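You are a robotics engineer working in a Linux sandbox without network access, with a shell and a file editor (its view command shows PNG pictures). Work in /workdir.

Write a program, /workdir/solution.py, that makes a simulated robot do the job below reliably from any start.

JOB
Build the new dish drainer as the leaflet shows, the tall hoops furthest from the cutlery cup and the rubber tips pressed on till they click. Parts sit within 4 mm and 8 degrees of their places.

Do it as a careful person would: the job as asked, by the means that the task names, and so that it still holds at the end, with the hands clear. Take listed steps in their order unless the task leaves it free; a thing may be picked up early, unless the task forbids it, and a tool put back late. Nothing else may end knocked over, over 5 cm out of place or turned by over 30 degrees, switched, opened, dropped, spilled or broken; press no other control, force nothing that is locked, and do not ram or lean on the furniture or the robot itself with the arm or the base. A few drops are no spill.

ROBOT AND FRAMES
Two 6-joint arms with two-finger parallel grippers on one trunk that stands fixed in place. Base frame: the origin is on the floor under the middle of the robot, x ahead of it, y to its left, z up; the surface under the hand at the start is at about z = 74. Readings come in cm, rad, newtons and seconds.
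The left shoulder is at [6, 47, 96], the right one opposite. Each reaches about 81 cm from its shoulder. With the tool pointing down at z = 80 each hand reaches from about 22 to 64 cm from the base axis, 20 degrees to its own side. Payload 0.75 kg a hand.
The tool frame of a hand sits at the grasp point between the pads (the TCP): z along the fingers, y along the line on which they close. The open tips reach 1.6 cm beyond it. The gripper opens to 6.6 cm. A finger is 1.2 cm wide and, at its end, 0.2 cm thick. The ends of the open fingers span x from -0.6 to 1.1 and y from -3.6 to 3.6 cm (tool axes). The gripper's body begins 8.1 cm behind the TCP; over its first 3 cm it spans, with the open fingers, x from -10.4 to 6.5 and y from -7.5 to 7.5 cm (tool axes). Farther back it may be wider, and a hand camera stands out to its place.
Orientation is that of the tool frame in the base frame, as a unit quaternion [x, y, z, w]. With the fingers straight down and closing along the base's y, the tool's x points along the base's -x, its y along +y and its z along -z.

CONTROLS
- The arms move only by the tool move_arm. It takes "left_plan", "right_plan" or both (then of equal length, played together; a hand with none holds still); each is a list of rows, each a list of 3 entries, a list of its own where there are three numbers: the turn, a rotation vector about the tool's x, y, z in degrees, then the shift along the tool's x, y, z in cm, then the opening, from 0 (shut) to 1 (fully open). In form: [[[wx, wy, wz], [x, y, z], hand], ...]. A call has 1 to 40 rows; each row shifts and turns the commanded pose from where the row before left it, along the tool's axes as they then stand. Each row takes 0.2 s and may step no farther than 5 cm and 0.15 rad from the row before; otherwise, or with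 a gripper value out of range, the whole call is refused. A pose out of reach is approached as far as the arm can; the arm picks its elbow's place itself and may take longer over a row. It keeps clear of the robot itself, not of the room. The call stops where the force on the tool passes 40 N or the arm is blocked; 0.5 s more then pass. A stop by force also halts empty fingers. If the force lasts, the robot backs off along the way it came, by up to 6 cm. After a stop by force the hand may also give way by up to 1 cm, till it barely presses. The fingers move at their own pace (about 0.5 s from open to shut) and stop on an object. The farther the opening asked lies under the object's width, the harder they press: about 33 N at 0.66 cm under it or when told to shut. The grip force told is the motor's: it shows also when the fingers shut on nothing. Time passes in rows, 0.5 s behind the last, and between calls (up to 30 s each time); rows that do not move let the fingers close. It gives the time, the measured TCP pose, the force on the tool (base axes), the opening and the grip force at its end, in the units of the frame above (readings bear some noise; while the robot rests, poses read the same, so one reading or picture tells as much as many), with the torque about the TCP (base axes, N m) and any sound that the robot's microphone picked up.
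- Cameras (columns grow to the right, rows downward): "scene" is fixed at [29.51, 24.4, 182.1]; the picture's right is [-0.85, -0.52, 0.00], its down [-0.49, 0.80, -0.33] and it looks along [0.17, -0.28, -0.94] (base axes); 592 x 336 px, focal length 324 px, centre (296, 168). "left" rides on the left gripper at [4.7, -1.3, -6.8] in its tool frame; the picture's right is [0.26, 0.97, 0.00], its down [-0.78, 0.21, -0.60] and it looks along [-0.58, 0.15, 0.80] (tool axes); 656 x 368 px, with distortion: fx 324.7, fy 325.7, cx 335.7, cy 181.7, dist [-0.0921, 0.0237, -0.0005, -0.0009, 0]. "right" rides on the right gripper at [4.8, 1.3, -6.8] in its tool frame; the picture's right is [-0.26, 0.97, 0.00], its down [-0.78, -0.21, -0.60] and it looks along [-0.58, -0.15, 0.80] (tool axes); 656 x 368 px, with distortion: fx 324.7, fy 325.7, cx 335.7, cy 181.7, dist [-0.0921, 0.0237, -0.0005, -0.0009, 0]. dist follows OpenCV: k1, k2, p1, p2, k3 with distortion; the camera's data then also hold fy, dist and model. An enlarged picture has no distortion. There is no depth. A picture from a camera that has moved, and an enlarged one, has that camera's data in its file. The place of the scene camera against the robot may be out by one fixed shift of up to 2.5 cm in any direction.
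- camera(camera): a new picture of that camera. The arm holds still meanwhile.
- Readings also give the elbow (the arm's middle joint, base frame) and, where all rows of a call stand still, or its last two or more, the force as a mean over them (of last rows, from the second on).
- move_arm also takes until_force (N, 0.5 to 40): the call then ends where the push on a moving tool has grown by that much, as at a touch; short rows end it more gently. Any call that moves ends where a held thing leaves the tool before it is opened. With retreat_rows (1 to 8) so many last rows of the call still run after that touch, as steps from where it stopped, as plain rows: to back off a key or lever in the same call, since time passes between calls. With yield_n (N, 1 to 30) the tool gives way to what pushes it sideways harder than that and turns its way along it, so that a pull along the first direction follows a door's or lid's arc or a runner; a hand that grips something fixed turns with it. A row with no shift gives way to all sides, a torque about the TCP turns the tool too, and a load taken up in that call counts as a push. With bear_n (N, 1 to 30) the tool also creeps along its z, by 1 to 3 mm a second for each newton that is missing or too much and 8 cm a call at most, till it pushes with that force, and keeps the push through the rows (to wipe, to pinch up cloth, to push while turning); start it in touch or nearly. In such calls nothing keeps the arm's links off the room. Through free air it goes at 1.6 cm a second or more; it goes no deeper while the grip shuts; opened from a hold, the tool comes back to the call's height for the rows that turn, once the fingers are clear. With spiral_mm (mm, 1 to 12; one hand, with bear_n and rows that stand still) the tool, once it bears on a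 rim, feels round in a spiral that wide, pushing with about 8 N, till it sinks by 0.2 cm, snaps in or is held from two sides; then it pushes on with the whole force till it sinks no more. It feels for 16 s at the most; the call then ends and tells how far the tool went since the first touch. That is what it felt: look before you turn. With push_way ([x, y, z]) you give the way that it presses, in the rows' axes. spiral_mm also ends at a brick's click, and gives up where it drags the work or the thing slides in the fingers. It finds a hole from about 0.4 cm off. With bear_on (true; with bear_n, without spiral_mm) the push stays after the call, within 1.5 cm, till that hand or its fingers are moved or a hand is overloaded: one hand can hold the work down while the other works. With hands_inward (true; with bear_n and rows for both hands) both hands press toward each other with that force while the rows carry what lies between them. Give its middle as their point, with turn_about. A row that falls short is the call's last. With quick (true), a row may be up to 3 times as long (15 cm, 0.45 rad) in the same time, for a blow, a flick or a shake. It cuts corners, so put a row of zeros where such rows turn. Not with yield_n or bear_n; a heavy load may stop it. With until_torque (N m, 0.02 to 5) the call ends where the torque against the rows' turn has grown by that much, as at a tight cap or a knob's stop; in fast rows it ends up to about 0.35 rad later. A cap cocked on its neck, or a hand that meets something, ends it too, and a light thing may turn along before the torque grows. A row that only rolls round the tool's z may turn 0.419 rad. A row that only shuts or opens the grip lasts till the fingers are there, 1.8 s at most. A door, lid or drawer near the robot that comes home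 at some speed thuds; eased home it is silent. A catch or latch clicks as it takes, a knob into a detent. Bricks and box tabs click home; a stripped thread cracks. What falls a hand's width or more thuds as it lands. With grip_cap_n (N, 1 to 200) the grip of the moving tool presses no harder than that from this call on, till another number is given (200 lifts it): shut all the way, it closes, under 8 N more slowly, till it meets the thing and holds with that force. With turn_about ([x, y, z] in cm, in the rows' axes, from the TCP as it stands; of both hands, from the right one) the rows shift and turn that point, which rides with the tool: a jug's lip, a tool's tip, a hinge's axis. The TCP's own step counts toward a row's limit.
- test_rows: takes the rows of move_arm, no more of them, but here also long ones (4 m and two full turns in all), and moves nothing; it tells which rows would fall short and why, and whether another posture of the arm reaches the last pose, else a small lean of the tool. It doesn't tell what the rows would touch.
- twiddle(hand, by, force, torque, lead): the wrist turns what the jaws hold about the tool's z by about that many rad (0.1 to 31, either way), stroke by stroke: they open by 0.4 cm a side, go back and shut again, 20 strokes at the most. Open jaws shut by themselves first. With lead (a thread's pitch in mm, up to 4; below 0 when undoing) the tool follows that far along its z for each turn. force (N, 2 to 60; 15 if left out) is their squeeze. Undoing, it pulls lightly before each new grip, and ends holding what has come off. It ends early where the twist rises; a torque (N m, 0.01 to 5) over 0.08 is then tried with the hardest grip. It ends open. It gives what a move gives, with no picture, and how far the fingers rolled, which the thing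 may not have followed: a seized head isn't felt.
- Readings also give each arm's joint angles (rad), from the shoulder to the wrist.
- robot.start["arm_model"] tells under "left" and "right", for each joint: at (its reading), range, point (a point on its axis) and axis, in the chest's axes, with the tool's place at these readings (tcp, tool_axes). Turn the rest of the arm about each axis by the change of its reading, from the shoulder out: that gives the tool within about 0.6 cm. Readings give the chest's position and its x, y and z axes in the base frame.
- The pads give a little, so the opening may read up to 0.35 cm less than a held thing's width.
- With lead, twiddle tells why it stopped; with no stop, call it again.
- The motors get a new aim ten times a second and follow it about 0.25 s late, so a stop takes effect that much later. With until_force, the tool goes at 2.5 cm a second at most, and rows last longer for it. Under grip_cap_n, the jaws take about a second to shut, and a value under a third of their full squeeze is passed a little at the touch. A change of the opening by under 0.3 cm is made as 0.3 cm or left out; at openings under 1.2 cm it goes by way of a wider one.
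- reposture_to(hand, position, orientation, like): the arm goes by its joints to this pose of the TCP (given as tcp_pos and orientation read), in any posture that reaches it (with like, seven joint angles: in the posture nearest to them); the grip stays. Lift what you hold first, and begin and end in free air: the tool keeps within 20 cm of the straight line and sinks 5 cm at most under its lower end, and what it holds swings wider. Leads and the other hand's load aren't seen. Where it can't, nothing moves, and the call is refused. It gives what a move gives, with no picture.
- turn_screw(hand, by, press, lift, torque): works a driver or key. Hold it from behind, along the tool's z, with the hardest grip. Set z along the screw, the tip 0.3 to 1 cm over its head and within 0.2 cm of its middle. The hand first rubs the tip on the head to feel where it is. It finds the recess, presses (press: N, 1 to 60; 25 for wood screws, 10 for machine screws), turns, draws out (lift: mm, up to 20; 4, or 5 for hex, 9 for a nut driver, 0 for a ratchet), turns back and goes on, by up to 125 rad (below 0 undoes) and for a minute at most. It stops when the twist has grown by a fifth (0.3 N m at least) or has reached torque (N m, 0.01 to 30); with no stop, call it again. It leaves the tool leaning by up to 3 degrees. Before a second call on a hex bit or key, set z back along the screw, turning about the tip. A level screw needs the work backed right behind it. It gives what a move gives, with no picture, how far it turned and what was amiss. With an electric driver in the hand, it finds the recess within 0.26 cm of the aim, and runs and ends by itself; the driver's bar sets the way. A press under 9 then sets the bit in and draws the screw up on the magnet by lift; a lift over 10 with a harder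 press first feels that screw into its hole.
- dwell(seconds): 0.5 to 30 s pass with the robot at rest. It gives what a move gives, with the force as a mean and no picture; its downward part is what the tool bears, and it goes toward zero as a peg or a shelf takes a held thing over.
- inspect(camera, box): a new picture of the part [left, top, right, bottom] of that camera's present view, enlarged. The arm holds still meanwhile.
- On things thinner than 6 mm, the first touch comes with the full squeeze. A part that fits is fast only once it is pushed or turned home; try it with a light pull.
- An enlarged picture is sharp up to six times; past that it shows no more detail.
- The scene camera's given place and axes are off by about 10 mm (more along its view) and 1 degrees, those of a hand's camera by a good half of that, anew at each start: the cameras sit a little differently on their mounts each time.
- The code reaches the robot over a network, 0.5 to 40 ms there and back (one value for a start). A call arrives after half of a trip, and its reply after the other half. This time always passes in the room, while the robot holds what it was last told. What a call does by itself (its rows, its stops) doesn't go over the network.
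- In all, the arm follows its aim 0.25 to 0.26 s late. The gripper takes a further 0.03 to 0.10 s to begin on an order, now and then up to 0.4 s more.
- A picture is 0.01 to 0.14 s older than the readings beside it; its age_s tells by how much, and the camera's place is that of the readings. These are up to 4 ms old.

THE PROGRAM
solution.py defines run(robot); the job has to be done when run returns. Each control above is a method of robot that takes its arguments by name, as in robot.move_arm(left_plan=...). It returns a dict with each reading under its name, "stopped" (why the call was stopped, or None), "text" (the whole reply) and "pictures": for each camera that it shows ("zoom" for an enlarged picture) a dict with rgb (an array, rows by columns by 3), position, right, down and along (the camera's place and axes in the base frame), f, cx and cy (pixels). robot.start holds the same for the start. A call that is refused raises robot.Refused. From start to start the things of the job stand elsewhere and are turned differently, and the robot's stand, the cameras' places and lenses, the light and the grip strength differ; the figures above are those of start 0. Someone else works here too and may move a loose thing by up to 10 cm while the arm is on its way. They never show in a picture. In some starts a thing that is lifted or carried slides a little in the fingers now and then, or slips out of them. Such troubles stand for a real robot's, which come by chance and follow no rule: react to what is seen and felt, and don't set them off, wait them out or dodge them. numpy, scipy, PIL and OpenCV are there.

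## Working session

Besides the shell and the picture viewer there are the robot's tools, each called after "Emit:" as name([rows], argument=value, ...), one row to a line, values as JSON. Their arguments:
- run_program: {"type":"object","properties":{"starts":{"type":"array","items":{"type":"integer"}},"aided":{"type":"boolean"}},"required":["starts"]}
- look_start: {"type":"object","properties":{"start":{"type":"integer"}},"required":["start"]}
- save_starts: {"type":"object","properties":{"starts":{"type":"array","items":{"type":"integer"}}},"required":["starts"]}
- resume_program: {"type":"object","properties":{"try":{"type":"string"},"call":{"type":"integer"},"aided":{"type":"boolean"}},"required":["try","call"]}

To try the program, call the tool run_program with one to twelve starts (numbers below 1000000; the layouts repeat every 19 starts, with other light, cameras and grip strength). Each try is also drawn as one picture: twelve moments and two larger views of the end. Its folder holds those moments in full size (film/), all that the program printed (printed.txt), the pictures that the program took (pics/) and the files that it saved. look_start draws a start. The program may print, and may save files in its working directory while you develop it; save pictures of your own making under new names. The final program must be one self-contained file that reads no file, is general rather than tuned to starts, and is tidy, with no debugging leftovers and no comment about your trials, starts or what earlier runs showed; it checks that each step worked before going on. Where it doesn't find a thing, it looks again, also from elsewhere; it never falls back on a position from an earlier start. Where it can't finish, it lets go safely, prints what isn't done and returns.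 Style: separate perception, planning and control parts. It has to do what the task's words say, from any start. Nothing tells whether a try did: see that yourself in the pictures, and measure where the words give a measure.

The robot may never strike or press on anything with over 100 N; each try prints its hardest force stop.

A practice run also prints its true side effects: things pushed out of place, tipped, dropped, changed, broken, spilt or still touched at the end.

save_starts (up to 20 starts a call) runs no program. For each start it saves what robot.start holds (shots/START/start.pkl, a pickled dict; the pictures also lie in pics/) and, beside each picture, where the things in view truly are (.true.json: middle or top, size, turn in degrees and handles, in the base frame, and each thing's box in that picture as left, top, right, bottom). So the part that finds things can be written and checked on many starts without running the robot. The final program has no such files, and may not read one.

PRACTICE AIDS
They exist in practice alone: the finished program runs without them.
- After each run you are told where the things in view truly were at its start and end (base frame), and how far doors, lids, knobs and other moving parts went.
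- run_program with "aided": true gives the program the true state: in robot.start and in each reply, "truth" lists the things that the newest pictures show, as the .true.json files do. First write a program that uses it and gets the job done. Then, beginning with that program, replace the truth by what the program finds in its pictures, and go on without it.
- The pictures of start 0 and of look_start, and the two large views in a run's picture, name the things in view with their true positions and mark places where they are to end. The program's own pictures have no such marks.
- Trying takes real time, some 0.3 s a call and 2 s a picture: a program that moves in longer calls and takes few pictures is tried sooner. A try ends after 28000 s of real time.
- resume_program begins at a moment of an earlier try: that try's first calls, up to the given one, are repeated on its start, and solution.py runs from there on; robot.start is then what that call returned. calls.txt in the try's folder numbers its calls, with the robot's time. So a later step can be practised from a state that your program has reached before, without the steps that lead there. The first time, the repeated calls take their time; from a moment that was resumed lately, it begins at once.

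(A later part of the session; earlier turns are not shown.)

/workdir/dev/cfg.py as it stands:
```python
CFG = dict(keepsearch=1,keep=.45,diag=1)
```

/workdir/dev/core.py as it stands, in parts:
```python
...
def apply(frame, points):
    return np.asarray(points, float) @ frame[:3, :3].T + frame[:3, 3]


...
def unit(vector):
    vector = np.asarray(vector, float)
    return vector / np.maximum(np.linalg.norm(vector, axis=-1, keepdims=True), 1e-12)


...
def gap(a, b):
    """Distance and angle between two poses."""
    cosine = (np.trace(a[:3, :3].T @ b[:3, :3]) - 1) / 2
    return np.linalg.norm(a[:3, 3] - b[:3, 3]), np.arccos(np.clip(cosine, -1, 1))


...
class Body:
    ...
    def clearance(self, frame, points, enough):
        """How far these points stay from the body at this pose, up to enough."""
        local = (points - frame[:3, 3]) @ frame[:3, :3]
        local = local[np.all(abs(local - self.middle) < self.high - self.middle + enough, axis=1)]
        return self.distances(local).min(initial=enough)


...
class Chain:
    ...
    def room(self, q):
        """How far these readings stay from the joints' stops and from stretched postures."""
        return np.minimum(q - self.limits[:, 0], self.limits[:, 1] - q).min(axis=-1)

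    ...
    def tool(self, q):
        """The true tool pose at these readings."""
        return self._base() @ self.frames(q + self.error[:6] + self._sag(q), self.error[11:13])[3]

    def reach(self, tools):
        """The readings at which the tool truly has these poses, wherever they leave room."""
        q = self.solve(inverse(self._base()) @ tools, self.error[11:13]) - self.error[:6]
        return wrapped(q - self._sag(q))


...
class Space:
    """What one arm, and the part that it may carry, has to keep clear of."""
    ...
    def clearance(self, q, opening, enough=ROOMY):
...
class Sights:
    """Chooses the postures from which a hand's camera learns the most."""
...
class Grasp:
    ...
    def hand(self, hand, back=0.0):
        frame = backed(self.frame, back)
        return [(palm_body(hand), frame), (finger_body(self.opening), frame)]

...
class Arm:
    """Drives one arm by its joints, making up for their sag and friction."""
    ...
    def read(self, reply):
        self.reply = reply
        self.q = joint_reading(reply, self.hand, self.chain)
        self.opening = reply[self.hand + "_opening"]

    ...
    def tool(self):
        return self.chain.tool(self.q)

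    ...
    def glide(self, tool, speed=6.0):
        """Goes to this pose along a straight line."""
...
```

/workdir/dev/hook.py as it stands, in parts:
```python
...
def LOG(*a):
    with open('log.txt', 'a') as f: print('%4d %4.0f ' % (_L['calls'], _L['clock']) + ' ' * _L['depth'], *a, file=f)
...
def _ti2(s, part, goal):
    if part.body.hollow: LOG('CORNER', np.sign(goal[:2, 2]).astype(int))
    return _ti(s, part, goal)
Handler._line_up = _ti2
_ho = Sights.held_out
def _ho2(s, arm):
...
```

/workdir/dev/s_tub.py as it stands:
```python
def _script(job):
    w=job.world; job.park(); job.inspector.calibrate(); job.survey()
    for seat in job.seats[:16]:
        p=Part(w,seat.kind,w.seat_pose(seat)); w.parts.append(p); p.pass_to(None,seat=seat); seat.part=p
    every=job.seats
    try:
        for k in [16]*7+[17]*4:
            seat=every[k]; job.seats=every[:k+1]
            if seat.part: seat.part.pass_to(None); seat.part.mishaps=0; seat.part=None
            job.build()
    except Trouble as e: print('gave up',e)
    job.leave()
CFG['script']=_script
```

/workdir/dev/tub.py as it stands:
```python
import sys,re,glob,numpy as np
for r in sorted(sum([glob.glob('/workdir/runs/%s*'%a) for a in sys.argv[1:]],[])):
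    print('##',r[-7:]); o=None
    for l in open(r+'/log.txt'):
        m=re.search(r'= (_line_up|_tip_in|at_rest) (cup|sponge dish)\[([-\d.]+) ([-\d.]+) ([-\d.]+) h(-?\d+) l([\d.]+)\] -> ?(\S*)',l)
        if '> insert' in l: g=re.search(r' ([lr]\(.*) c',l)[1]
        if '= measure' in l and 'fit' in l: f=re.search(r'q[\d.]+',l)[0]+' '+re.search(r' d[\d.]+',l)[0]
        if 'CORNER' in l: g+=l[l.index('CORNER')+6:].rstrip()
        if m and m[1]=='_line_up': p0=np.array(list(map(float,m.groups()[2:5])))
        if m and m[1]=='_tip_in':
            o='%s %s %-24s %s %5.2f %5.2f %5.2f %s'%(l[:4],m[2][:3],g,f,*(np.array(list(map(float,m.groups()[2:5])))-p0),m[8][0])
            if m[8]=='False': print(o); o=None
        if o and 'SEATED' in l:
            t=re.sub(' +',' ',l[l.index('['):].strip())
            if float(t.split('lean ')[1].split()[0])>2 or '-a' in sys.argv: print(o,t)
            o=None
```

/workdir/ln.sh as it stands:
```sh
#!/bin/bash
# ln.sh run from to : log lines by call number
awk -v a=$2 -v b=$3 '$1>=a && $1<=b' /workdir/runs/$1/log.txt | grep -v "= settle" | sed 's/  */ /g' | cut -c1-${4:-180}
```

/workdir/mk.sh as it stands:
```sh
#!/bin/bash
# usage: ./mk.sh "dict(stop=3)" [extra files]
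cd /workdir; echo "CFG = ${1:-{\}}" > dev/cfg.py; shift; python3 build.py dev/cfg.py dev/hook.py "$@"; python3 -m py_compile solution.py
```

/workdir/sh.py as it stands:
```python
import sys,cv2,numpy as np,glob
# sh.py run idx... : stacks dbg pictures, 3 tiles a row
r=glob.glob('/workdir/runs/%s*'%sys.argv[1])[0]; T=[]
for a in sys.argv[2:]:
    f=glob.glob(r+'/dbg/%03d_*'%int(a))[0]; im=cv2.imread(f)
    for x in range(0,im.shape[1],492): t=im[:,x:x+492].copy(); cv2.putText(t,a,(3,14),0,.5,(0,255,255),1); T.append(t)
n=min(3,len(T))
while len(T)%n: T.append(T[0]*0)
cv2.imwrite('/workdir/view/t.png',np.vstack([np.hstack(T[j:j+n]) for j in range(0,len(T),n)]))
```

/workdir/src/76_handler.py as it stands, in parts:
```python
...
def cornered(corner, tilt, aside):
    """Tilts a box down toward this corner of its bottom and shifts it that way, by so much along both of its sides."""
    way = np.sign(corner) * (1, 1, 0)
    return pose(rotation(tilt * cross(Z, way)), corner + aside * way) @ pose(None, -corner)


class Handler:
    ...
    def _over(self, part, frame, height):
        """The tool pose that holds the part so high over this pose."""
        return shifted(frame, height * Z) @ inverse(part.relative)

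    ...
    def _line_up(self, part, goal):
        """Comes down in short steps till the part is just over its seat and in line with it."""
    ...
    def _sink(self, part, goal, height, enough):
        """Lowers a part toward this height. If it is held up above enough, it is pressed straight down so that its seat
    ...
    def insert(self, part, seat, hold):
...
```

```bash
cd /workdir; ./ln.sh 033_start49 100 170; ls runs/033_start49/dbg | head -20; python3 sh.py 033_start49 2 3 4
```

```text
 106 208 find cup 1 of 1 [48.47 -25.64 74.32 h-0 l0.3] 
 106 208 find sponge dish 1 of 1 [44.88 -37.68 74.28 h180 l0.5] 
 106 208 find divider 1 of 1 [53.96 -37.65 74.36 h89 l0.3] 
 106 208 find post 3 of 3 [60.76 -34.74 74.43 h45 l0.2] [60.76 -29.21 74.42 h-35 l0.5] [60.77 -23.71 74.39 h51 l0.3] 
 106 208 find tip 3 of 3 [36.91 -29.11 74.37 h148 l0.2] [36.87 -34.61 74.36 h-117 l0.3] [36.92 -23.59 74.35 h62 l0.1] 
 106 208 SEATED handle [0. 0. 0.] lean 0.0 turn 0.0
 106 208 SEATED handle [0. 0. 0.] lean 0.0 turn 0.0
 106 208 SEATED tall hoop [0. 0. 0.] lean 0.0 turn 0.0
 106 208 SEATED tall hoop [0. 0. 0.] lean 0.0 turn 0.0
 106 208 SEATED tall hoop [0. 0. 0.] lean 0.0 turn 0.0
 106 208 SEATED tall hoop [0. 0. 0.] lean 0.0 turn 0.0
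 106 208 SEATED low hoop [ 0. -0. 0.] lean 0.0 turn 0.0
 106 208 SEATED low hoop [ 0. -0. 0.] lean 0.0 turn 0.0
 106 208 SEATED low hoop [0. 0. 0.] lean 0.0 turn 0.0
 106 208 SEATED low hoop [0. 0. 0.] lean 0.0 turn 0.0
 106 208 SEATED post [0. 0. 0.] lean 0.0 
 106 208 SEATED post [ 0. -0. 0.] lean 0.0 
 106 208 SEATED post [0. 0. 0.] lean 0.0 
 106 208 SEATED tip [0. 0. 0.] lean 0.0 
 106 208 SEATED tip [0. 0. 0.] lean 0.0 
 106 208 SEATED tip [0. 0. 0.] lean 0.0 
 106 208 ==== seat 16 sponge dish real 92
 106 208 = choose seat sponge dish -> sponge dish[44.88 -37.68 74.28 h180 l0.5] plan 2.9 r(3.3,-1.2,2.4 p29 l0 c0.0) insert r(3.3,-1.2,2.4 p29 l0 c1.5) 
 106 208 > pick sponge dish[44.88 -37.68 74.28 h180 l0.5] r(3.3,-1.2,2.4 p29 l0 c0.0)
 110 217 = glance sponge dish[44.87 -37.56 74.32 h-179 l0.2] -> True fit q0.85 n67 v1 d0.106 step [-0.1 -0.1 -1. ] [-0.06 0.05 0.01] 001_glance
 115 222 gripped right 0.22
 116 224 = choose seat sponge dish -> sponge dish[44.86 -37.55 76.81 h-179 l0.2] plan 2.8 r(3.3,-1.2,2.4 p30 l0 c0.0) insert r(3.3,-1.2,2.4 p30 l0 c1.5) 
 116 224 > insert sponge dish[44.86 -37.55 76.81 h-179 l0.2] seat sponge dish r(3.3,-1.2,2.4 p30 l0 c1.5)
 119 236 = measure left 0.80 1 -> fit q1.00 n63 v1 d0.043 step [0. 0. 0.1] [ 0.01 0.05 -0. ] 002_measure
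 119 236 = deck left -> 0.08 
 128 255 = measure left -> fit q0.67 n245 v4 d0.047 step [-1.5 0.3 0.7] [ 0.34 -0.02 0.17] 003_measure
 128 255 = in_hand sponge dish[59.76 -10.49 80.96 h-178 l1.4] -> 
 129 262 = park left -> 
 129 262 CORNER [-1 1]
 149 283 = _line_up sponge dish[60.11 -10.52 77.16 h-178 l5.0] -> 0.08 
 154 290 bear 4 off [ 0.13 0.32 -0.01] F [9.5, 6.1, 4.8] turn 0.6
 155 291 bear 7 off [ 0.05 0.25 -0.07] F [-5.5, -2.2, 9.2] turn 0.4
 155 291 = _tip_in sponge dish[59.69 -9.92 75.83 h-178 l0.4] -> True 
 162 306 = measure left -> fit q0.82 n104 v2 d0.069 step [-0.1 -0.1 -0. ] [ 0. -0.01 0. ] 004_measure
 162 306 = at_rest sponge dish[59.59 -9.79 76.05 h-178 l8.8] -> 
 162 306 SEATED sponge dish [-0.15 0.3 0.59] lean 8.8 turn -0.4
 162 306 PRINT The sponge dish does not sit right.
 162 306 = choose seat sponge dish -> sponge dish[59.59 -9.79 76.05 h-178 l8.8] plan 3.1 r(3.3,-1.2,2.5 p25 l0 c0.2) insert r(3.3,-1.2,2.5 p25 l0 c1.7) 
 162 306 > pick sponge dish[59.59 -9.79 76.05 h-178 l8.8] r(3.3,-1.2,2.5 p25 l0 c0.2)
 164 312 = park left -> 
 167 314 = glance sponge dish[59.63 -9.87 75.97 h-178 l8.6] -> True fit q0.92 n48 v1 d0.118 step [-0.3 0.2 0.4] [ 0.08 -0.07 0.02] 005_glance
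001_glance.jpg
002_measure.jpg
003_measure.jpg
004_measure.jpg
005_glance.jpg
006_measure.jpg
007_measure.jpg
008_measure.jpg
009_glance.jpg
010_measure.jpg
011_measure.jpg
012_measure.jpg
013_glance.jpg
014_measure.jpg
015_measure.jpg
016_measure.jpg
017_glance.jpg
018_measure.jpg
019_measure.jpg
020_measure.jpg
```

View /workdir/view/t.png

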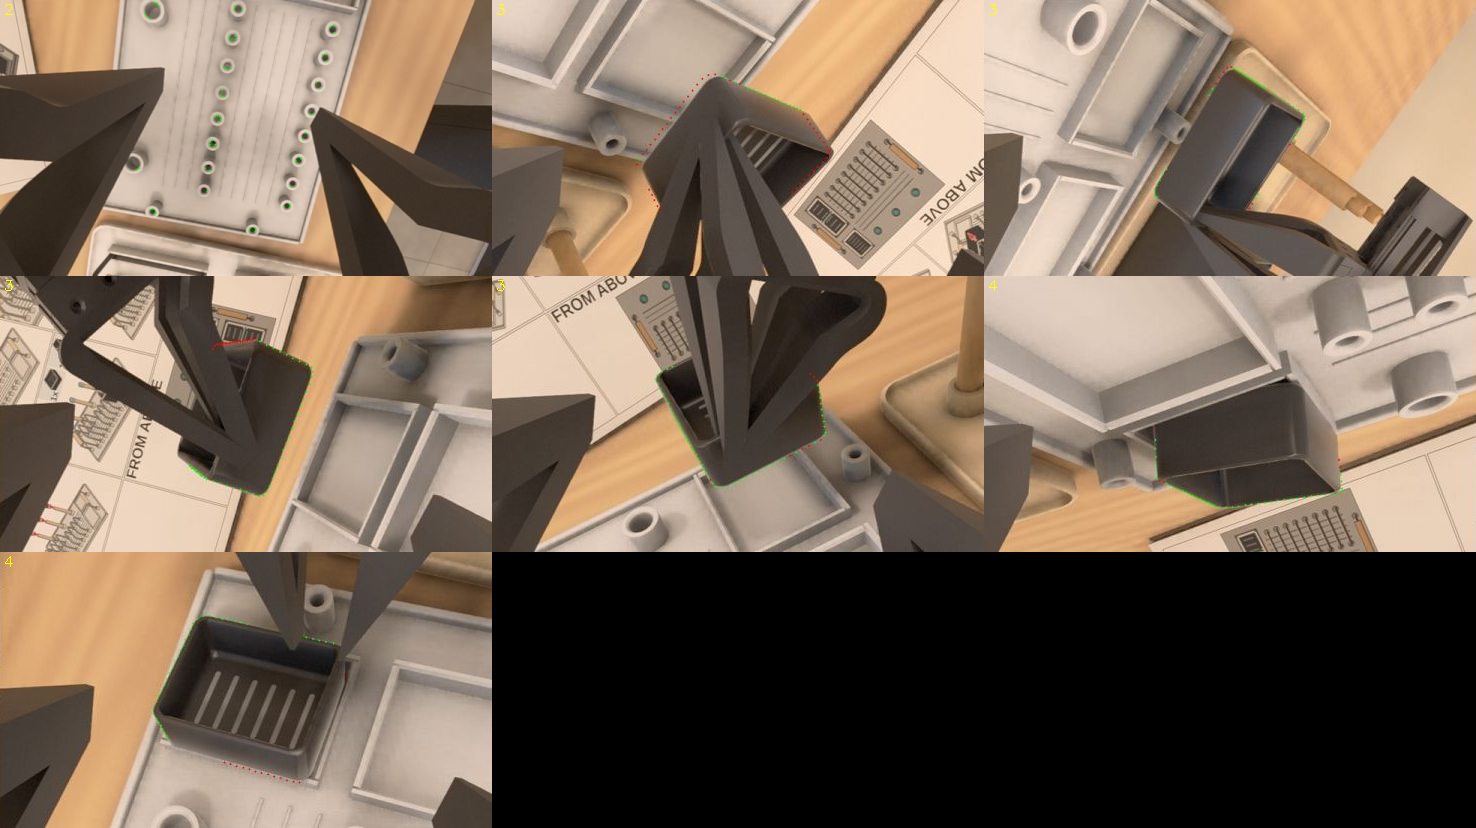

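```bash
cd /workdir; ls runs/032_start29 | head -30; grep -n -A16 "def _tip_in" runs/032_start29/solution.py 2>/dev/null | cut -c1-200; python3 dev/tub.py 032 | cut -c1-200; ls ~/.. /workdir/dev
```

```text
calls.txt
dbg
film
film.png
log.txt
moves.pkl
pics
printed.txt
solution.py
state
2127:    def _tip_in(self, part, goal):
2128-        """Brings a tub in by one corner, moves that into the corner of the frame, and rights the tub there."""
2129-        arm, dip, space = part.holder, part.kind.depth - 0.6, Space(self.world, part.holder, others=[], loaded=False)
2130-
2131-        def rating(corner):
2132-            q = arm.chain.reach(self._over(part, goal @ cornered(corner, 0.06, 0.1), dip))
2133-            outward = unit(apply(goal, corner) - goal[:3, 3]) @ unit(arm.tool[:3, 3] - arm.chain.shoulder)
2134-            return min(space.clearance(q, arm.opening), 10 * arm.chain.room(q), 0.6) + 0.2 * outward
2135-
2136-        corner = max(part.body.feet, key=rating)
2137-        self._line_up(part, goal @ cornered(corner, 0.06, -0.3))
2138-        for tilt, aside, height in [(0.06, -0.3, dip), (0.06, 0.4, dip), (0, 0.35, dip - 0.1)]:
2139-            arm.glide(self._over(part, goal @ cornered(corner, tilt, aside), height), 2)
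2140-        return self._sink(part, goal @ cornered(corner, 0, 0.1), -0.35, 0.45)
2141-
2142-    def _press(self, part, goal):
2143-        """Presses a tip harder and harder till it clicks or slides aside. Tells whether it clicked."""
## start29
 146 spo r(-1.9,2.5,2.5 p0 l0     q0.74  d0.060  0.42 -0.22 -1.13 F
 507 spo r(-1.8,2.6,2.3 p0 l0     q0.69  d0.065  0.25 -0.14 -1.70 T [0.24 0.01 0.15] lean 8.8 turn -0.2
 603 cup r(0.0,0.0,6.8 p0 l0      q0.69  d0.066  0.56  0.57 -1.17 F
## start30
 153 spo r(3.3,-1.1,2.6 p30 l0    q0.64  d0.055  0.85 -0.43 -1.56 T [ 0.65 -0.01 0.39] lean 7.0 turn -0.7
 254 spo r(3.3,-1.2,2.6 p25 l0    q0.87  d0.049  0.29 -0.41 -1.32 T [-0.01 -0.22 0.53] lean 3.8 turn 0.6
 435 cup r(-0.0,-0.0,6.9 p0 l0    q0.69  d0.056  0.27  0.50 -1.42 T [ 0.06 -0.44 0.64] lean 12.4 turn 0.7
## start31
 323 spo r(-1.7,2.7,2.5 p4 l0     q0.81  d0.048  0.82 -0.33 -1.22 T [ 0.5 -0.04 0.44] lean 6.1 turn 0.3
 488 spo r(-1.9,2.6,2.5 p0 l0     q0.68  d0.063  0.30 -0.08 -1.25 T [0.07 0.15 0.36] lean 7.2 turn 0.1
## start32
 376 spo r(-1.8,2.5,2.7 p10 l0    q0.89  d0.069  0.30 -0.56 -1.76 F
 413 spo r(-1.9,2.5,2.9 p11 l0    q0.68  d0.067  0.61 -0.35 -1.27 T [0.35 0.06 0.52] lean 4.8 turn -0.4
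## start34
 162 spo r(3.4,0.1,2.5 p15 l0     q0.90  d0.062  0.85 -0.42 -1.42 T [0.67 0.02 0.32] lean 6.9 turn 0.1
## start45
/workdir/..:
bin
container_info.json
dev
etc
home
include
lib
lib64
libexec
lost+found
mnt
nix
old_root
opt
proc
root
sbin
share
sys
tmp
usr
var
workdir

/workdir/dev:
__pycache__
base.py
cal1.py
cal2.py
cal27.pkl
cfg.py
core.py
dbg1.py
dbg2.py
dbg3.py
depth.py
drift.py
dv.py
e14.py
ed.py
h.py
hook.py
lo.py
rings.py
rt.py
s_cal.py
s_cup.py
s_fine.py
s_tip.py
s_tub.py
se.py
sim.py
t.py
tub.py
vw.py
```

```bash
cd /workdir; cat src/74_inspector.py
```

```text
# ======================================================================================
# Control: looking
# ======================================================================================
def resting(part):
    """The subject for a part that no hand holds."""
    frame, turn = part.pose, 0.04 if part.kind.turns == 2 else 1e-3
    hidden = part.kind.depth + 0.1 if part.placed and part.kind is not TIP else holder_height(part.kind)
    capped = part.kind is POST and any(other.carrier is part for other in part.world.parts)
    return Subject(part.body, frame, frame, (0.04, 0.04, turn, 0.15, 0.15, 1e-3 if capped else 0.3),
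                   frame[2, 3] + hidden if lean(frame) < 0.25 else 0)


class Inspector:
    """Moves the hands' cameras to good places and brings the world up to date from what they show."""

    GOOD, FAIR = 0.65, 0.4

    def __init__(self, world, mover):
        self.world, self.mover, self.sights = world, mover, Sights(world)

    def _snap(self, arm, subject=None):
        if subject:
            reach = subject.body.box + np.sign(subject.body.box - subject.body.middle)
            view = arm.camera.zoom(apply(subject.guess, reach), arm.q)
        else:
            view = arm.camera.whole()
        view.blockers = self.world.robot_in_view(arm, view.q)
        return view

    def _free(self, arm):
        self.mover.withdraw(arm)
        arm.set_jaws(FULL_OPENING)

    def _visit(self, arm, ranked):
        """Goes to the best of these postures to which there is a way. Gives what is known after a look from there."""
        return next((known for q, known in ranked[:5] if self.mover.travel(arm, q)), None)

    def _sight_deck(self, calibration, arm, count):
        """Takes pictures till the arm has so many sightings of the deck. Tells whether they all fit together."""
        world = self.world
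        for attempt in range(45):
            if calibration.count(arm.hand) >= count or calibration.misfits >= 3:
                break
            found = bool(calibration.sightings) and attempt % 8 < 7
            middle = calibration.deck[:3, 3] if found else np.array([46, 0, world.table])
            steepest, scatter = (1.0, 6) if found else (0.6, 3 + attempt / 2)
            postures = self.sights.around(arm, middle + [-2, 0, 2], (21, 35), steepest, 10, scatter)
            with contextlib.suppress(Trouble):
                if self._visit(arm, [(q, True) for q in itertools.islice(postures, 5)]):
                    if calibration.add(arm.camera.whole(), middle):
                        world.table, world.deck = calibration.table, calibration.deck
        self.mover.park(arm)
        return calibration.misfits < 3 and calibration.count(arm.hand) >= count / 2

    def calibrate(self):
        """Finds the deck, and fits both arms and their cameras to pictures of it. Begins anew if it is moved meanwhile."""
        world = self.world
        for _ in range(4):
            calibration = Calibration({hand: arm.camera for hand, arm in world.arms.items()})
            done = all(self._sight_deck(calibration, world.arms[hand], count)
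                       for hand, count in [("left", 10), ("right", 16), ("left", 16)])
            if world.leaflet is None and len(calibration.sightings) > 2:
                world.leaflet = world.deck
            if done:
                return
        raise Trouble("the deck was not found")

    def seek(self, arms, low, high, count=6):
        """A search over this box, made of new pictures from these arms, or None if they cannot look there."""
        points = np.array(list(itertools.product(*np.linspace(0.9 * low + 0.1 * high, 0.1 * low + 0.9 * high, 5).T)))
        known, views = np.zeros((len(points), 3, 3)), []
        for arm in arms:
            self._free(arm)
            for _ in range(count // len(arms)):
                after = self._visit(arm, self.sights.for_region(arm, points, known))
                if after is not None:
                    known = after
                    views.append(self._snap(arm))
        return Search(views, low, high, self.world.table) if len(views) > 1 else None

    def _fit(self, views, subject):
        fit = Fit(views, subject)
        if fit.quality > self.GOOD:
            return fit
        wide = Fit(views, subject._replace(spread=np.multiply(subject.spread, 3.5)))
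        return max(fit, Fit(views, subject._replace(guess=wide.pose)), key=lambda fit: fit.quality)

    def measure(self, arm, subject, without, steepest=1.3, fewest=2, others=()):
        """The fit of a subject to new pictures from this arm and to the other views, or None if it does not show."""
        self._free(arm)
        things, views, fit = self.world.things(without), [], None
        known = np.diag(1 / np.square(subject.spread))
        while len(views) < fewest + 2:
            known = self._visit(arm, self.sights.for_subject(arm, subject, things, known, steepest, not views))
            if known is None:
                break
            views.append(covered(self._snap(arm, subject), things))
            if len(views) >= fewest:
                fit = self._fit([*others, *views], subject)
                if fit.quality < self.GOOD and len(views) > fewest:
                    latest = self._fit([*others, *views[-fewest:]], subject)
                    fit = latest if latest.quality > fit.quality + 0.2 else fit
                if fit.quality > self.GOOD and fit.doubt < 0.07:
                    break
        return fit if fit and fit.quality > self.FAIR else None

    @staticmethod
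    def _update(part, fit):
        if not fit:
            raise Lost(part)
        part.pose = fit.pose

    def _held(self, part):
        """The fit of a held part as the other hand's camera sees it. A tip is small enough to show in its own, too."""
        arm = part.holder
        subject = Subject(part.body, part.pose, backed(arm.tool, -0.5), (0.05, 0.08, 0.04, 0.3, 0.15, 0.3), 0)
        own = [covered(self._snap(arm, subject), self.world.things([part]))] if part.kind is TIP else []
        return self.measure(self.world.other(arm), subject, [part], others=own)

    def in_hand(self, part):
        """Measures how a part sits in the fingers. Where it shows badly, it is held out for that and brought back."""
        arm, there, fit = part.holder, part.holder.tool, self._held(part)
        if fit and fit.doubt < 0.12:
            return self._update(part, fit)
        self.mover.park(self.world.other(arm))
        self.mover.withdraw(arm)
        self._visit(arm, [(q, True) for q in self.sights.held_out(arm)])
        self._update(part, self._held(part))
        self.mover.bring(arm, there)

    def at_rest(self, arm, part):
        """Measures a part that no hand holds."""
        self._update(part, self.measure(arm, resting(part), [part]))

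    def near_hand(self, part):
        """Searches all round the fingers for a part that has swung in them. Tells whether it is there."""
        arm, reach = part.holder, part.body.size + 1
        search = self.seek([self.world.other(arm)], arm.tool[:3, 3] - reach, arm.tool[:3, 3] + reach, 4)
        for frame in search.find(part.kind, 1, self.world.things([part]), upright=False) if search else []:
            if part.body.clearance(frame, apply(arm.tool, np.outer([-1, 0, 1], Z)), 9) < 1:
                part.pose = frame
                return True
        return False

    def glance(self, arm, part):
        """Tells whether a part shows, from where the hand stands, as it should, and then corrects its pose a little."""
        subject = resting(part)._replace(pivot=backed(arm.tool, -STAND_OFF), spread=(0.02, 0.02, 0.03, 0.15, 0.2, 0.06))
        fit = Fit([covered(self._snap(arm), self.world.things([part]))], subject)
        if fit.quality > self.GOOD:
            part.pose = fit.pose
        return fit.quality > self.GOOD

    def overview(self, parts):
        """Looks over the deck, and gives those of these parts that do not show clearly where they should be."""
        world, unclear = self.world, []
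        corners = apply(world.deck, block((-17, -12, 1), (17, 12, 13)))
        views = []
        for arm in world.arms.values():
            search = self.seek([arm], corners.min(axis=0), corners.max(axis=0), 3)
            views += search.views if search else []
            self.mover.park(arm)
        for part in parts:
            fit = Fit([covered(view, world.things([part])) for view in views], resting(part)) if views else None
            if fit and fit.quality > self.GOOD and fit.doubt < 0.12:
                part.pose = fit.pose
            else:
                unclear.append(part)
        return unclear

    def _sockets(self, arm, fewest):
        """The deck's pose by the holes of its sockets, or None if they are not near their places."""
        deck = self.world.deck
        fit = self.measure(arm, Subject(HOLES, deck, deck, (1e-4, 1e-4, 0.008, 0.15, 0.15, 0.03), 0), [DECK], 0.8, fewest)
        return stay_pose([*fit.pose[:2, 3], heading(fit.pose)], self.world.table) if fit and fit.quality > 0.5 else None

    def _deck_anew(self, arm):
        """Searches for the deck by its holes and by the wires that stand in them."""
        world = self.world
        wires = [apply(inverse(world.deck) @ part.pose, part.body.core["black"]) for part in world.parts
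                 if part.placed and part.kind in (HANDLE, TALL_HOOP, LOW_HOOP)]
        corners = apply(world.deck, block((-22, -17, 0), (22, 17, 13)))
        surveyed, world.surveyed = world.surveyed, False
        try:
            search = self.seek([arm], corners.min(axis=0), corners.max(axis=0), 4)
        finally:
            world.surveyed = surveyed
        loose = [(part.body, part.pose) for part in world.parts if not part.placed]
        return search.stand(np.vstack([SOCKETS[:, :3], *wires]), world.deck, loose) if search else world.deck

    def deck(self, arm):
        """Checks where the deck stands, and finds it anew if it has been moved. Tells how far it has gone."""
        world, before = self.world, self.world.deck
        for attempt in range(5):
            found = self._sockets(arm, 3 if attempt else 1)
            if found is None:
                world.deck = self._deck_anew(arm)
                continue
            moved = np.linalg.norm(apply(found, HOLES.box) - apply(before, HOLES.box), axis=1).max()
            if moved < 0.15 or attempt:
                world.deck = before if moved < 0.15 else found
                return moved
        raise Trouble("the deck was not found again")
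```

```bash
cd /workdir; cat dev/ed.py; python3 - <<'E'
import sys; sys.path.insert(0,'dev')
from ed import sub
s=open('src/76_handler.py').read()
a=s.index('    def _tip_in'); b=s.index('    def _press')
new='''    def _entry(self, part, goal, dip):
        """The corner by which a tub goes in, and its tilt: firmly held, steep, and with room for the hand."""
        arm, space = part.holder, Space(self.world, part.holder, others=[], loaded=False)

        def rating(entry):
            corner, tilt = entry
            q = arm.chain.reach(self._over(part, goal @ cornered(corner, tilt, 0.1), dip))
            way = unit(apply(goal, corner) - goal[:3, 3])
            firmness = way @ (0.3 * (arm.tool - part.pose)[:3, 3] + 0.2 * unit(arm.tool[:3, 3] - arm.chain.shoulder))
            return 4 * min(space.clearance(q, arm.opening), 10 * arm.chain.room(q), 0.3) + firmness + 8 * tilt

        tilts = [tilt for tilt in (0.06, 0.09, 0.125) if tilt * part.body.high[2] < 0.5]
        return max(itertools.product(part.body.feet, tilts), key=rating)

    def _tip_in(self, part, goal):
        """Brings a tub in by one corner, moves that into the corner of the frame, and rights the tub there."""
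        dip = part.kind.depth - 0.7
        corner, tilt = self._entry(part, goal, dip)
        self._line_up(part, goal @ cornered(corner, tilt, -0.3))
        for share, aside, height in [(1, -0.3, dip), (1, 0.35, dip), (0, 0.3, dip - 0.1)]:
            part.holder.glide(self._over(part, goal @ cornered(corner, share * tilt, aside), height), 2)
        return self._sink(part, goal @ cornered(corner, 0, 0.1), -0.35, 0.45)

'''
open('src/76_handler.py','w').write(s[:a]+new+s[b:])
h=open('dev/hook.py').read()
h=h.replace("LOG('CORNER', np.sign(goal[:2, 2]).astype(int))","LOG('CORNER', goal[:2, 2].round(2))")
h=h.replace("_ho = Sights.held_out","""_gl = Arm.glide
def _gl2(s, tool, speed=6.0):
    _gl(s, tool, speed)
    if speed == 2 and CFG.get('slow'): LOG('slow miss', (s.tool - tool)[:3, 3].round(2), 'turn %.1f' % np.degrees(gap(s.tool, tool)[1]))
Arm.glide = _gl2
_ho = Sights.held_out""")
open('dev/hook.py','w').write(h)
t=open('dev/s_tub.py').read().replace('[16]*7+[17]*4','[16]*8+[17]*2')
open('dev/s_tub.py','w').write(t)
E
./mk.sh "dict(keepsearch=1,keep=.45,slow=1)" dev/s_tub.py; python3 -c "import solution"
```

```text
def sub(f,a,b):
    f='/workdir/'+(f if '/' in f else 'src/'+f)
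    s=open(f).read(); assert s.count(a)==1,(f,a,s.count(a)); open(f,'w').write(s.replace(a,b))
```

Emit:
run_program(starts=[49,53,50,32,30,34])

```text
start 49: the program ran to its end; ended at 1560 s after 837 calls; force stops 0; side effects: none; picture: runs/034_start49/film.png
truly, at the start (base frame, cm): drainer deck middle [52.3, 0.6, 75.5], turned -87.0 degrees; tall plate hoop middle [55.4, 41.3, 79.3], turned -89.0 degrees; tall plate hoop middle [40.1, 32.5, 79.3], turned -89.0 degrees; tall plate hoop middle [55.5, 32.7, 79.3], turned -89.0 degrees; tall plate hoop middle [40.0, 41.1, 79.3], turned -89.0 degrees; low saucer hoop middle [55.5, 37.0, 77.6], turned -89.0 degrees; low saucer hoop middle [40.2, 28.2, 77.6], turned -89.0 degrees; low saucer hoop middle [55.6, 28.4, 77.6], turned -89.0 degrees; low saucer hoop middle [40.1, 36.8, 77.6], turned -89.0 degrees; beech drainer handle middle [55.6, 24.1, 77.4], turned -89.0 degrees; beech drainer handle middle [40.2, 23.9, 77.4], turned -89.0 degrees; beech glass post middle [60.7, -23.4, 80.4], turned -90.0 degrees; beech glass post middle [60.7, -28.9, 80.4], turned -90.0 degrees; beech glass post middle [60.7, -34.4, 80.4], turned -90.0 degrees; black cutlery cup middle [48.4, -25.4, 78.4], turned -90.0 degrees; teal cutlery divider middle [53.9, -37.4, 79.3], turned -90.0 degrees
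truly, at the end (base frame, cm): drainer deck middle [52.7, 0.7, 75.5], turned -87.0 degrees; tall plate hoop middle [55.4, 41.3, 79.3], turned -89.0 degrees; tall plate hoop middle [40.1, 32.5, 79.3], turned -89.0 degrees; tall plate hoop middle [55.5, 32.7, 79.3], turned -89.0 degrees; tall plate hoop middle [40.0, 41.1, 79.3], turned -89.0 degrees; low saucer hoop middle [55.5, 37.0, 77.6], turned -89.0 degrees; low saucer hoop middle [40.2, 28.2, 77.6], turned -89.0 degrees; low saucer hoop middle [55.6, 28.4, 77.6], turned -89.0 degrees; low saucer hoop middle [40.1, 36.8, 77.6], turned -89.0 degrees; beech drainer handle middle [55.6, 24.1, 77.4], turned -89.0 degrees; beech drainer handle middle [40.2, 23.9, 77.4], turned -89.0 degrees; beech glass post middle [60.7, -23.4, 80.4], turned -90.0 degrees; beech glass post middle [60.7, -28.9, 80.4], turned -90.0 degrees; beech glass post middle [60.7, -34.4, 80.4], turned -90.0 degrees; black cutlery cup middle [48.8, -10.5, 79.4], turned -87.0 degrees; teal cutlery divider middle [53.9, -37.4, 79.3], turned -90.0 degrees

start 53: the program ran to its end; ended at 1395 s after 750 calls; force stops 0; side effects: none; picture: runs/034_start53/film.png
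truly, at the start (base frame, cm): drainer deck middle [56.6, 1.1, 75.5], turned -91.0 degrees; tall plate hoop middle [61.2, 42.0, 79.3], turned -88.0 degrees; tall plate hoop middle [46.2, 32.8, 79.3], turned -88.0 degrees; tall plate hoop middle [61.6, 33.4, 79.3], turned -88.0 degrees; tall plate hoop middle [45.8, 41.4, 79.3], turned -88.0 degrees; low saucer hoop middle [61.4, 37.7, 77.6], turned -88.0 degrees; low saucer hoop middle [46.3, 28.5, 77.6], turned -88.0 degrees; low saucer hoop middle [61.7, 29.1, 77.6], turned -88.0 degrees; low saucer hoop middle [46.0, 37.1, 77.6], turned -88.0 degrees; beech drainer handle middle [61.9, 24.8, 77.4], turned -88.0 degrees; beech drainer handle middle [46.5, 24.2, 77.4], turned -88.0 degrees; beech glass post middle [69.0, -25.2, 80.4], turned -96.0 degrees; beech glass post middle [68.4, -30.7, 80.4], turned -96.0 degrees; beech glass post middle [67.9, -36.2, 80.4], turned -96.0 degrees; black cutlery cup middle [56.6, -25.9, 78.4], turned -96.0 degrees; teal cutlery divider middle [60.8, -38.4, 79.3], turned -96.0 degrees
truly, at the end (base frame, cm): drainer deck middle [54.1, 0.7, 75.5], turned -95.0 degrees; tall plate hoop middle [61.2, 42.0, 79.3], turned -88.0 degrees; tall plate hoop middle [46.2, 32.8, 79.3], turned -88.0 degrees; tall plate hoop middle [61.6, 33.4, 79.3], turned -88.0 degrees; tall plate hoop middle [45.8, 41.4, 79.3], turned -88.0 degrees; low saucer hoop middle [61.4, 37.7, 77.6], turned -88.0 degrees; low saucer hoop middle [46.3, 28.5, 77.6], turned -88.0 degrees; low saucer hoop middle [61.7, 29.1, 77.6], turned -88.0 degrees; low saucer hoop middle [46.0, 37.1, 77.6], turned -88.0 degrees; beech drainer handle middle [61.9, 24.8, 77.4], turned -88.0 degrees; beech drainer handle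 middle [46.5, 24.2, 77.4], turned -88.0 degrees; beech glass post middle [69.0, -25.2, 80.4], turned -96.0 degrees; beech glass post middle [68.4, -30.7, 80.4], turned -96.0 degrees; beech glass post middle [67.9, -36.2, 80.4], turned -96.0 degrees; black cutlery cup middle [48.7, -9.8, 79.4], turned 85.0 degrees; teal cutlery divider middle [60.8, -38.4, 79.3], turned -96.0 degrees

start 50: the program ran to its end; ended at 1722 s after 948 calls; force stops 0; side effects: none; picture: runs/034_start50/film.png
truly, at the start (base frame, cm): drainer deck middle [47.0, -4.0, 75.5], turned -91.0 degrees; tall plate hoop middle [52.1, 39.4, 79.3], turned -95.0 degrees; tall plate hoop middle [36.0, 32.2, 79.3], turned -95.0 degrees; tall plate hoop middle [51.3, 30.8, 79.3], turned -95.0 degrees; tall plate hoop middle [36.8, 40.8, 79.3], turned -95.0 degrees; low saucer hoop middle [51.7, 35.1, 77.6], turned -95.0 degrees; low saucer hoop middle [35.6, 28.0, 77.6], turned -95.0 degrees; low saucer hoop middle [50.9, 26.6, 77.6], turned -95.0 degrees; low saucer hoop middle [36.4, 36.5, 77.6], turned -95.0 degrees; beech drainer handle middle [50.5, 22.3, 77.4], turned -95.0 degrees; beech drainer handle middle [35.2, 23.7, 77.4], turned -95.0 degrees; beech glass post middle [59.1, -29.7, 80.4], turned -95.0 degrees; beech glass post middle [58.7, -35.2, 80.4], turned -95.0 degrees; beech glass post middle [58.2, -40.6, 80.4], turned -95.0 degrees; black cutlery cup middle [46.7, -30.7, 78.4], turned -95.0 degrees; teal cutlery divider middle [51.2, -43.1, 79.3], turned -95.0 degrees
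truly, at the end (base frame, cm): drainer deck middle [47.2, -3.8, 75.5], turned -90.0 degrees; tall plate hoop middle [52.1, 39.4, 79.3], turned -95.0 degrees; tall plate hoop middle [36.0, 32.2, 79.3], turned -95.0 degrees; tall plate hoop middle [51.3, 30.8, 79.3], turned -95.0 degrees; tall plate hoop middle [36.8, 40.8, 79.3], turned -95.0 degrees; low saucer hoop middle [51.7, 35.1, 77.6], turned -95.0 degrees; low saucer hoop middle [35.6, 28.0, 77.6], turned -95.0 degrees; low saucer hoop middle [50.9, 26.6, 77.6], turned -95.0 degrees; low saucer hoop middle [36.4, 36.5, 77.6], turned -95.0 degrees; beech drainer handle middle [50.5, 22.3, 77.4], turned -95.0 degrees; beech drainer handle middle [35.2, 23.7, 77.4], turned -95.0 degrees; beech glass post middle [59.1, -29.7, 80.4], turned -95.0 degrees; beech glass post middle [58.7, -35.2, 80.4], turned -95.0 degrees; beech glass post middle [58.2, -40.6, 80.4], turned -95.0 degrees; black cutlery cup middle [42.7, -14.7, 79.4], turned -90.0 degrees; teal cutlery divider middle [51.2, -43.1, 79.3], turned -95.0 degrees

start 32: the program ran to its end; ended at 1492 s after 833 calls; force stops 0; side effects: none; picture: runs/034_start32/film.png
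truly, at the start (base frame, cm): drainer deck middle [48.4, 1.8, 75.5], turned -89.0 degrees; tall plate hoop middle [52.3, 44.5, 79.3], turned -89.0 degrees; tall plate hoop middle [37.1, 35.6, 79.3], turned -89.0 degrees; tall plate hoop middle [52.5, 35.9, 79.3], turned -89.0 degrees; tall plate hoop middle [37.0, 44.2, 79.3], turned -89.0 degrees; low saucer hoop middle [52.4, 40.2, 77.6], turned -89.0 degrees; low saucer hoop middle [37.2, 31.3, 77.6], turned -89.0 degrees; low saucer hoop middle [52.6, 31.6, 77.6], turned -89.0 degrees; low saucer hoop middle [37.0, 39.9, 77.6], turned -89.0 degrees; beech drainer handle middle [52.7, 27.3, 77.4], turned -89.0 degrees; beech drainer handle middle [37.3, 27.0, 77.4], turned -89.0 degrees; beech glass post middle [57.0, -23.8, 80.4], turned -94.0 degrees; beech glass post middle [56.6, -29.3, 80.4], turned -94.0 degrees; beech glass post middle [56.3, -34.8, 80.4], turned -94.0 degrees; black cutlery cup middle [44.6, -25.0, 78.4], turned -94.0 degrees; teal cutlery divider middle [49.3, -37.3, 79.3], turned -94.0 degrees
truly, at the end (base frame, cm): drainer deck middle [48.7, 2.1, 75.5], turned -88.0 degrees; tall plate hoop middle [52.3, 44.5, 79.3], turned -89.0 degrees; tall plate hoop middle [37.1, 35.6, 79.3], turned -89.0 degrees; tall plate hoop middle [52.5, 35.9, 79.3], turned -89.0 degrees; tall plate hoop middle [37.0, 44.2, 79.3], turned -89.0 degrees; low saucer hoop middle [52.4, 40.2, 77.6], turned -89.0 degrees; low saucer hoop middle [37.2, 31.3, 77.6], turned -89.0 degrees; low saucer hoop middle [52.6, 31.6, 77.6], turned -89.0 degrees; low saucer hoop middle [37.0, 39.9, 77.6], turned -89.0 degrees; beech drainer handle middle [52.7, 27.3, 77.4], turned -89.0 degrees; beech drainer handle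 middle [37.3, 27.0, 77.4], turned -89.0 degrees; beech glass post middle [57.0, -23.8, 80.4], turned -94.0 degrees; beech glass post middle [56.6, -29.3, 80.4], turned -94.0 degrees; beech glass post middle [56.3, -34.8, 80.4], turned -94.0 degrees; black cutlery cup middle [44.7, -9.0, 79.4], turned 92.0 degrees; teal cutlery divider middle [49.3, -37.3, 79.3], turned -94.0 degrees

start 30: the program ran to its end; ended at 1909 s after 1097 calls; force stops 0; side effects: none; picture: runs/034_start30/film.png
truly, at the start (base frame, cm): drainer deck middle [52.3, 0.6, 75.5], turned -87.0 degrees; tall plate hoop middle [55.4, 41.3, 79.3], turned -89.0 degrees; tall plate hoop middle [40.1, 32.5, 79.3], turned -89.0 degrees; tall plate hoop middle [55.5, 32.7, 79.3], turned -89.0 degrees; tall plate hoop middle [40.0, 41.1, 79.3], turned -89.0 degrees; low saucer hoop middle [55.5, 37.0, 77.6], turned -89.0 degrees; low saucer hoop middle [40.2, 28.2, 77.6], turned -89.0 degrees; low saucer hoop middle [55.6, 28.4, 77.6], turned -89.0 degrees; low saucer hoop middle [40.1, 36.8, 77.6], turned -89.0 degrees; beech drainer handle middle [55.6, 24.1, 77.4], turned -89.0 degrees; beech drainer handle middle [40.2, 23.9, 77.4], turned -89.0 degrees; beech glass post middle [60.7, -23.5, 80.4], turned -90.0 degrees; beech glass post middle [60.7, -29.0, 80.4], turned -90.0 degrees; beech glass post middle [60.7, -34.5, 80.4], turned -90.0 degrees; black cutlery cup middle [48.4, -25.5, 78.4], turned -90.0 degrees; teal cutlery divider middle [53.9, -37.5, 79.3], turned -90.0 degrees
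truly, at the end (base frame, cm): drainer deck middle [52.2, 0.6, 75.5], turned -88.0 degrees; tall plate hoop middle [55.4, 41.3, 79.3], turned -89.0 degrees; tall plate hoop middle [40.1, 32.5, 79.3], turned -89.0 degrees; tall plate hoop middle [55.5, 32.7, 79.3], turned -89.0 degrees; tall plate hoop middle [40.0, 41.1, 79.3], turned -89.0 degrees; low saucer hoop middle [55.5, 37.0, 77.6], turned -89.0 degrees; low saucer hoop middle [40.2, 28.2, 77.6], turned -89.0 degrees; low saucer hoop middle [55.6, 28.4, 77.6], turned -89.0 degrees; low saucer hoop middle [40.1, 36.8, 77.6], turned -89.0 degrees; beech drainer handle middle [55.6, 24.1, 77.4], turned -89.0 degrees; beech drainer handle middle [40.2, 23.9, 77.4], turned -89.0 degrees; beech glass post middle [60.7, -23.5, 80.4], turned -90.0 degrees; beech glass post middle [60.7, -29.0, 80.4], turned -90.0 degrees; beech glass post middle [60.7, -34.5, 80.4], turned -90.0 degrees; black cutlery cup middle [48.1, -10.6, 79.4], turned 92.0 degrees; teal cutlery divider middle [53.9, -37.5, 79.3], turned -90.0 degrees

start 34: the program ran to its end; ended at 1361 s after 757 calls; force stops 0; side effects: none; picture: runs/034_start34/film.png
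truly, at the start (base frame, cm): drainer deck middle [56.6, 1.2, 75.5], turned -91.0 degrees; tall plate hoop middle [61.2, 42.0, 79.3], turned -88.0 degrees; tall plate hoop middle [46.2, 32.8, 79.3], turned -88.0 degrees; tall plate hoop middle [61.6, 33.4, 79.3], turned -88.0 degrees; tall plate hoop middle [45.8, 41.4, 79.3], turned -88.0 degrees; low saucer hoop middle [61.4, 37.7, 77.6], turned -88.0 degrees; low saucer hoop middle [46.3, 28.5, 77.6], turned -88.0 degrees; low saucer hoop middle [61.7, 29.1, 77.6], turned -88.0 degrees; low saucer hoop middle [46.0, 37.1, 77.6], turned -88.0 degrees; beech drainer handle middle [61.9, 24.8, 77.4], turned -88.0 degrees; beech drainer handle middle [46.5, 24.2, 77.4], turned -88.0 degrees; beech glass post middle [69.0, -25.2, 80.4], turned -96.0 degrees; beech glass post middle [68.5, -30.7, 80.4], turned -96.0 degrees; beech glass post middle [67.9, -36.1, 80.4], turned -96.0 degrees; black cutlery cup middle [56.6, -25.9, 78.4], turned -96.0 degrees; teal cutlery divider middle [60.8, -38.4, 79.3], turned -96.0 degrees
truly, at the end (base frame, cm): drainer deck middle [54.3, 0.8, 75.5], turned -94.0 degrees; tall plate hoop middle [61.2, 42.0, 79.3], turned -88.0 degrees; tall plate hoop middle [46.2, 32.8, 79.3], turned -88.0 degrees; tall plate hoop middle [61.6, 33.4, 79.3], turned -88.0 degrees; tall plate hoop middle [45.8, 41.4, 79.3], turned -88.0 degrees; low saucer hoop middle [61.4, 37.7, 77.6], turned -88.0 degrees; low saucer hoop middle [46.3, 28.5, 77.6], turned -88.0 degrees; low saucer hoop middle [61.7, 29.1, 77.6], turned -88.0 degrees; low saucer hoop middle [46.0, 37.1, 77.6], turned -88.0 degrees; beech drainer handle middle [61.9, 24.8, 77.4], turned -88.0 degrees; beech drainer handle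 middle [46.5, 24.2, 77.4], turned -88.0 degrees; beech glass post middle [69.0, -25.2, 80.4], turned -96.0 degrees; beech glass post middle [68.5, -30.7, 80.4], turned -96.0 degrees; beech glass post middle [67.9, -36.1, 80.4], turned -96.0 degrees; black cutlery cup middle [49.1, -9.9, 79.4], turned -94.0 degrees; teal cutlery divider middle [60.8, -38.4, 79.3], turned -96.0 degrees
```

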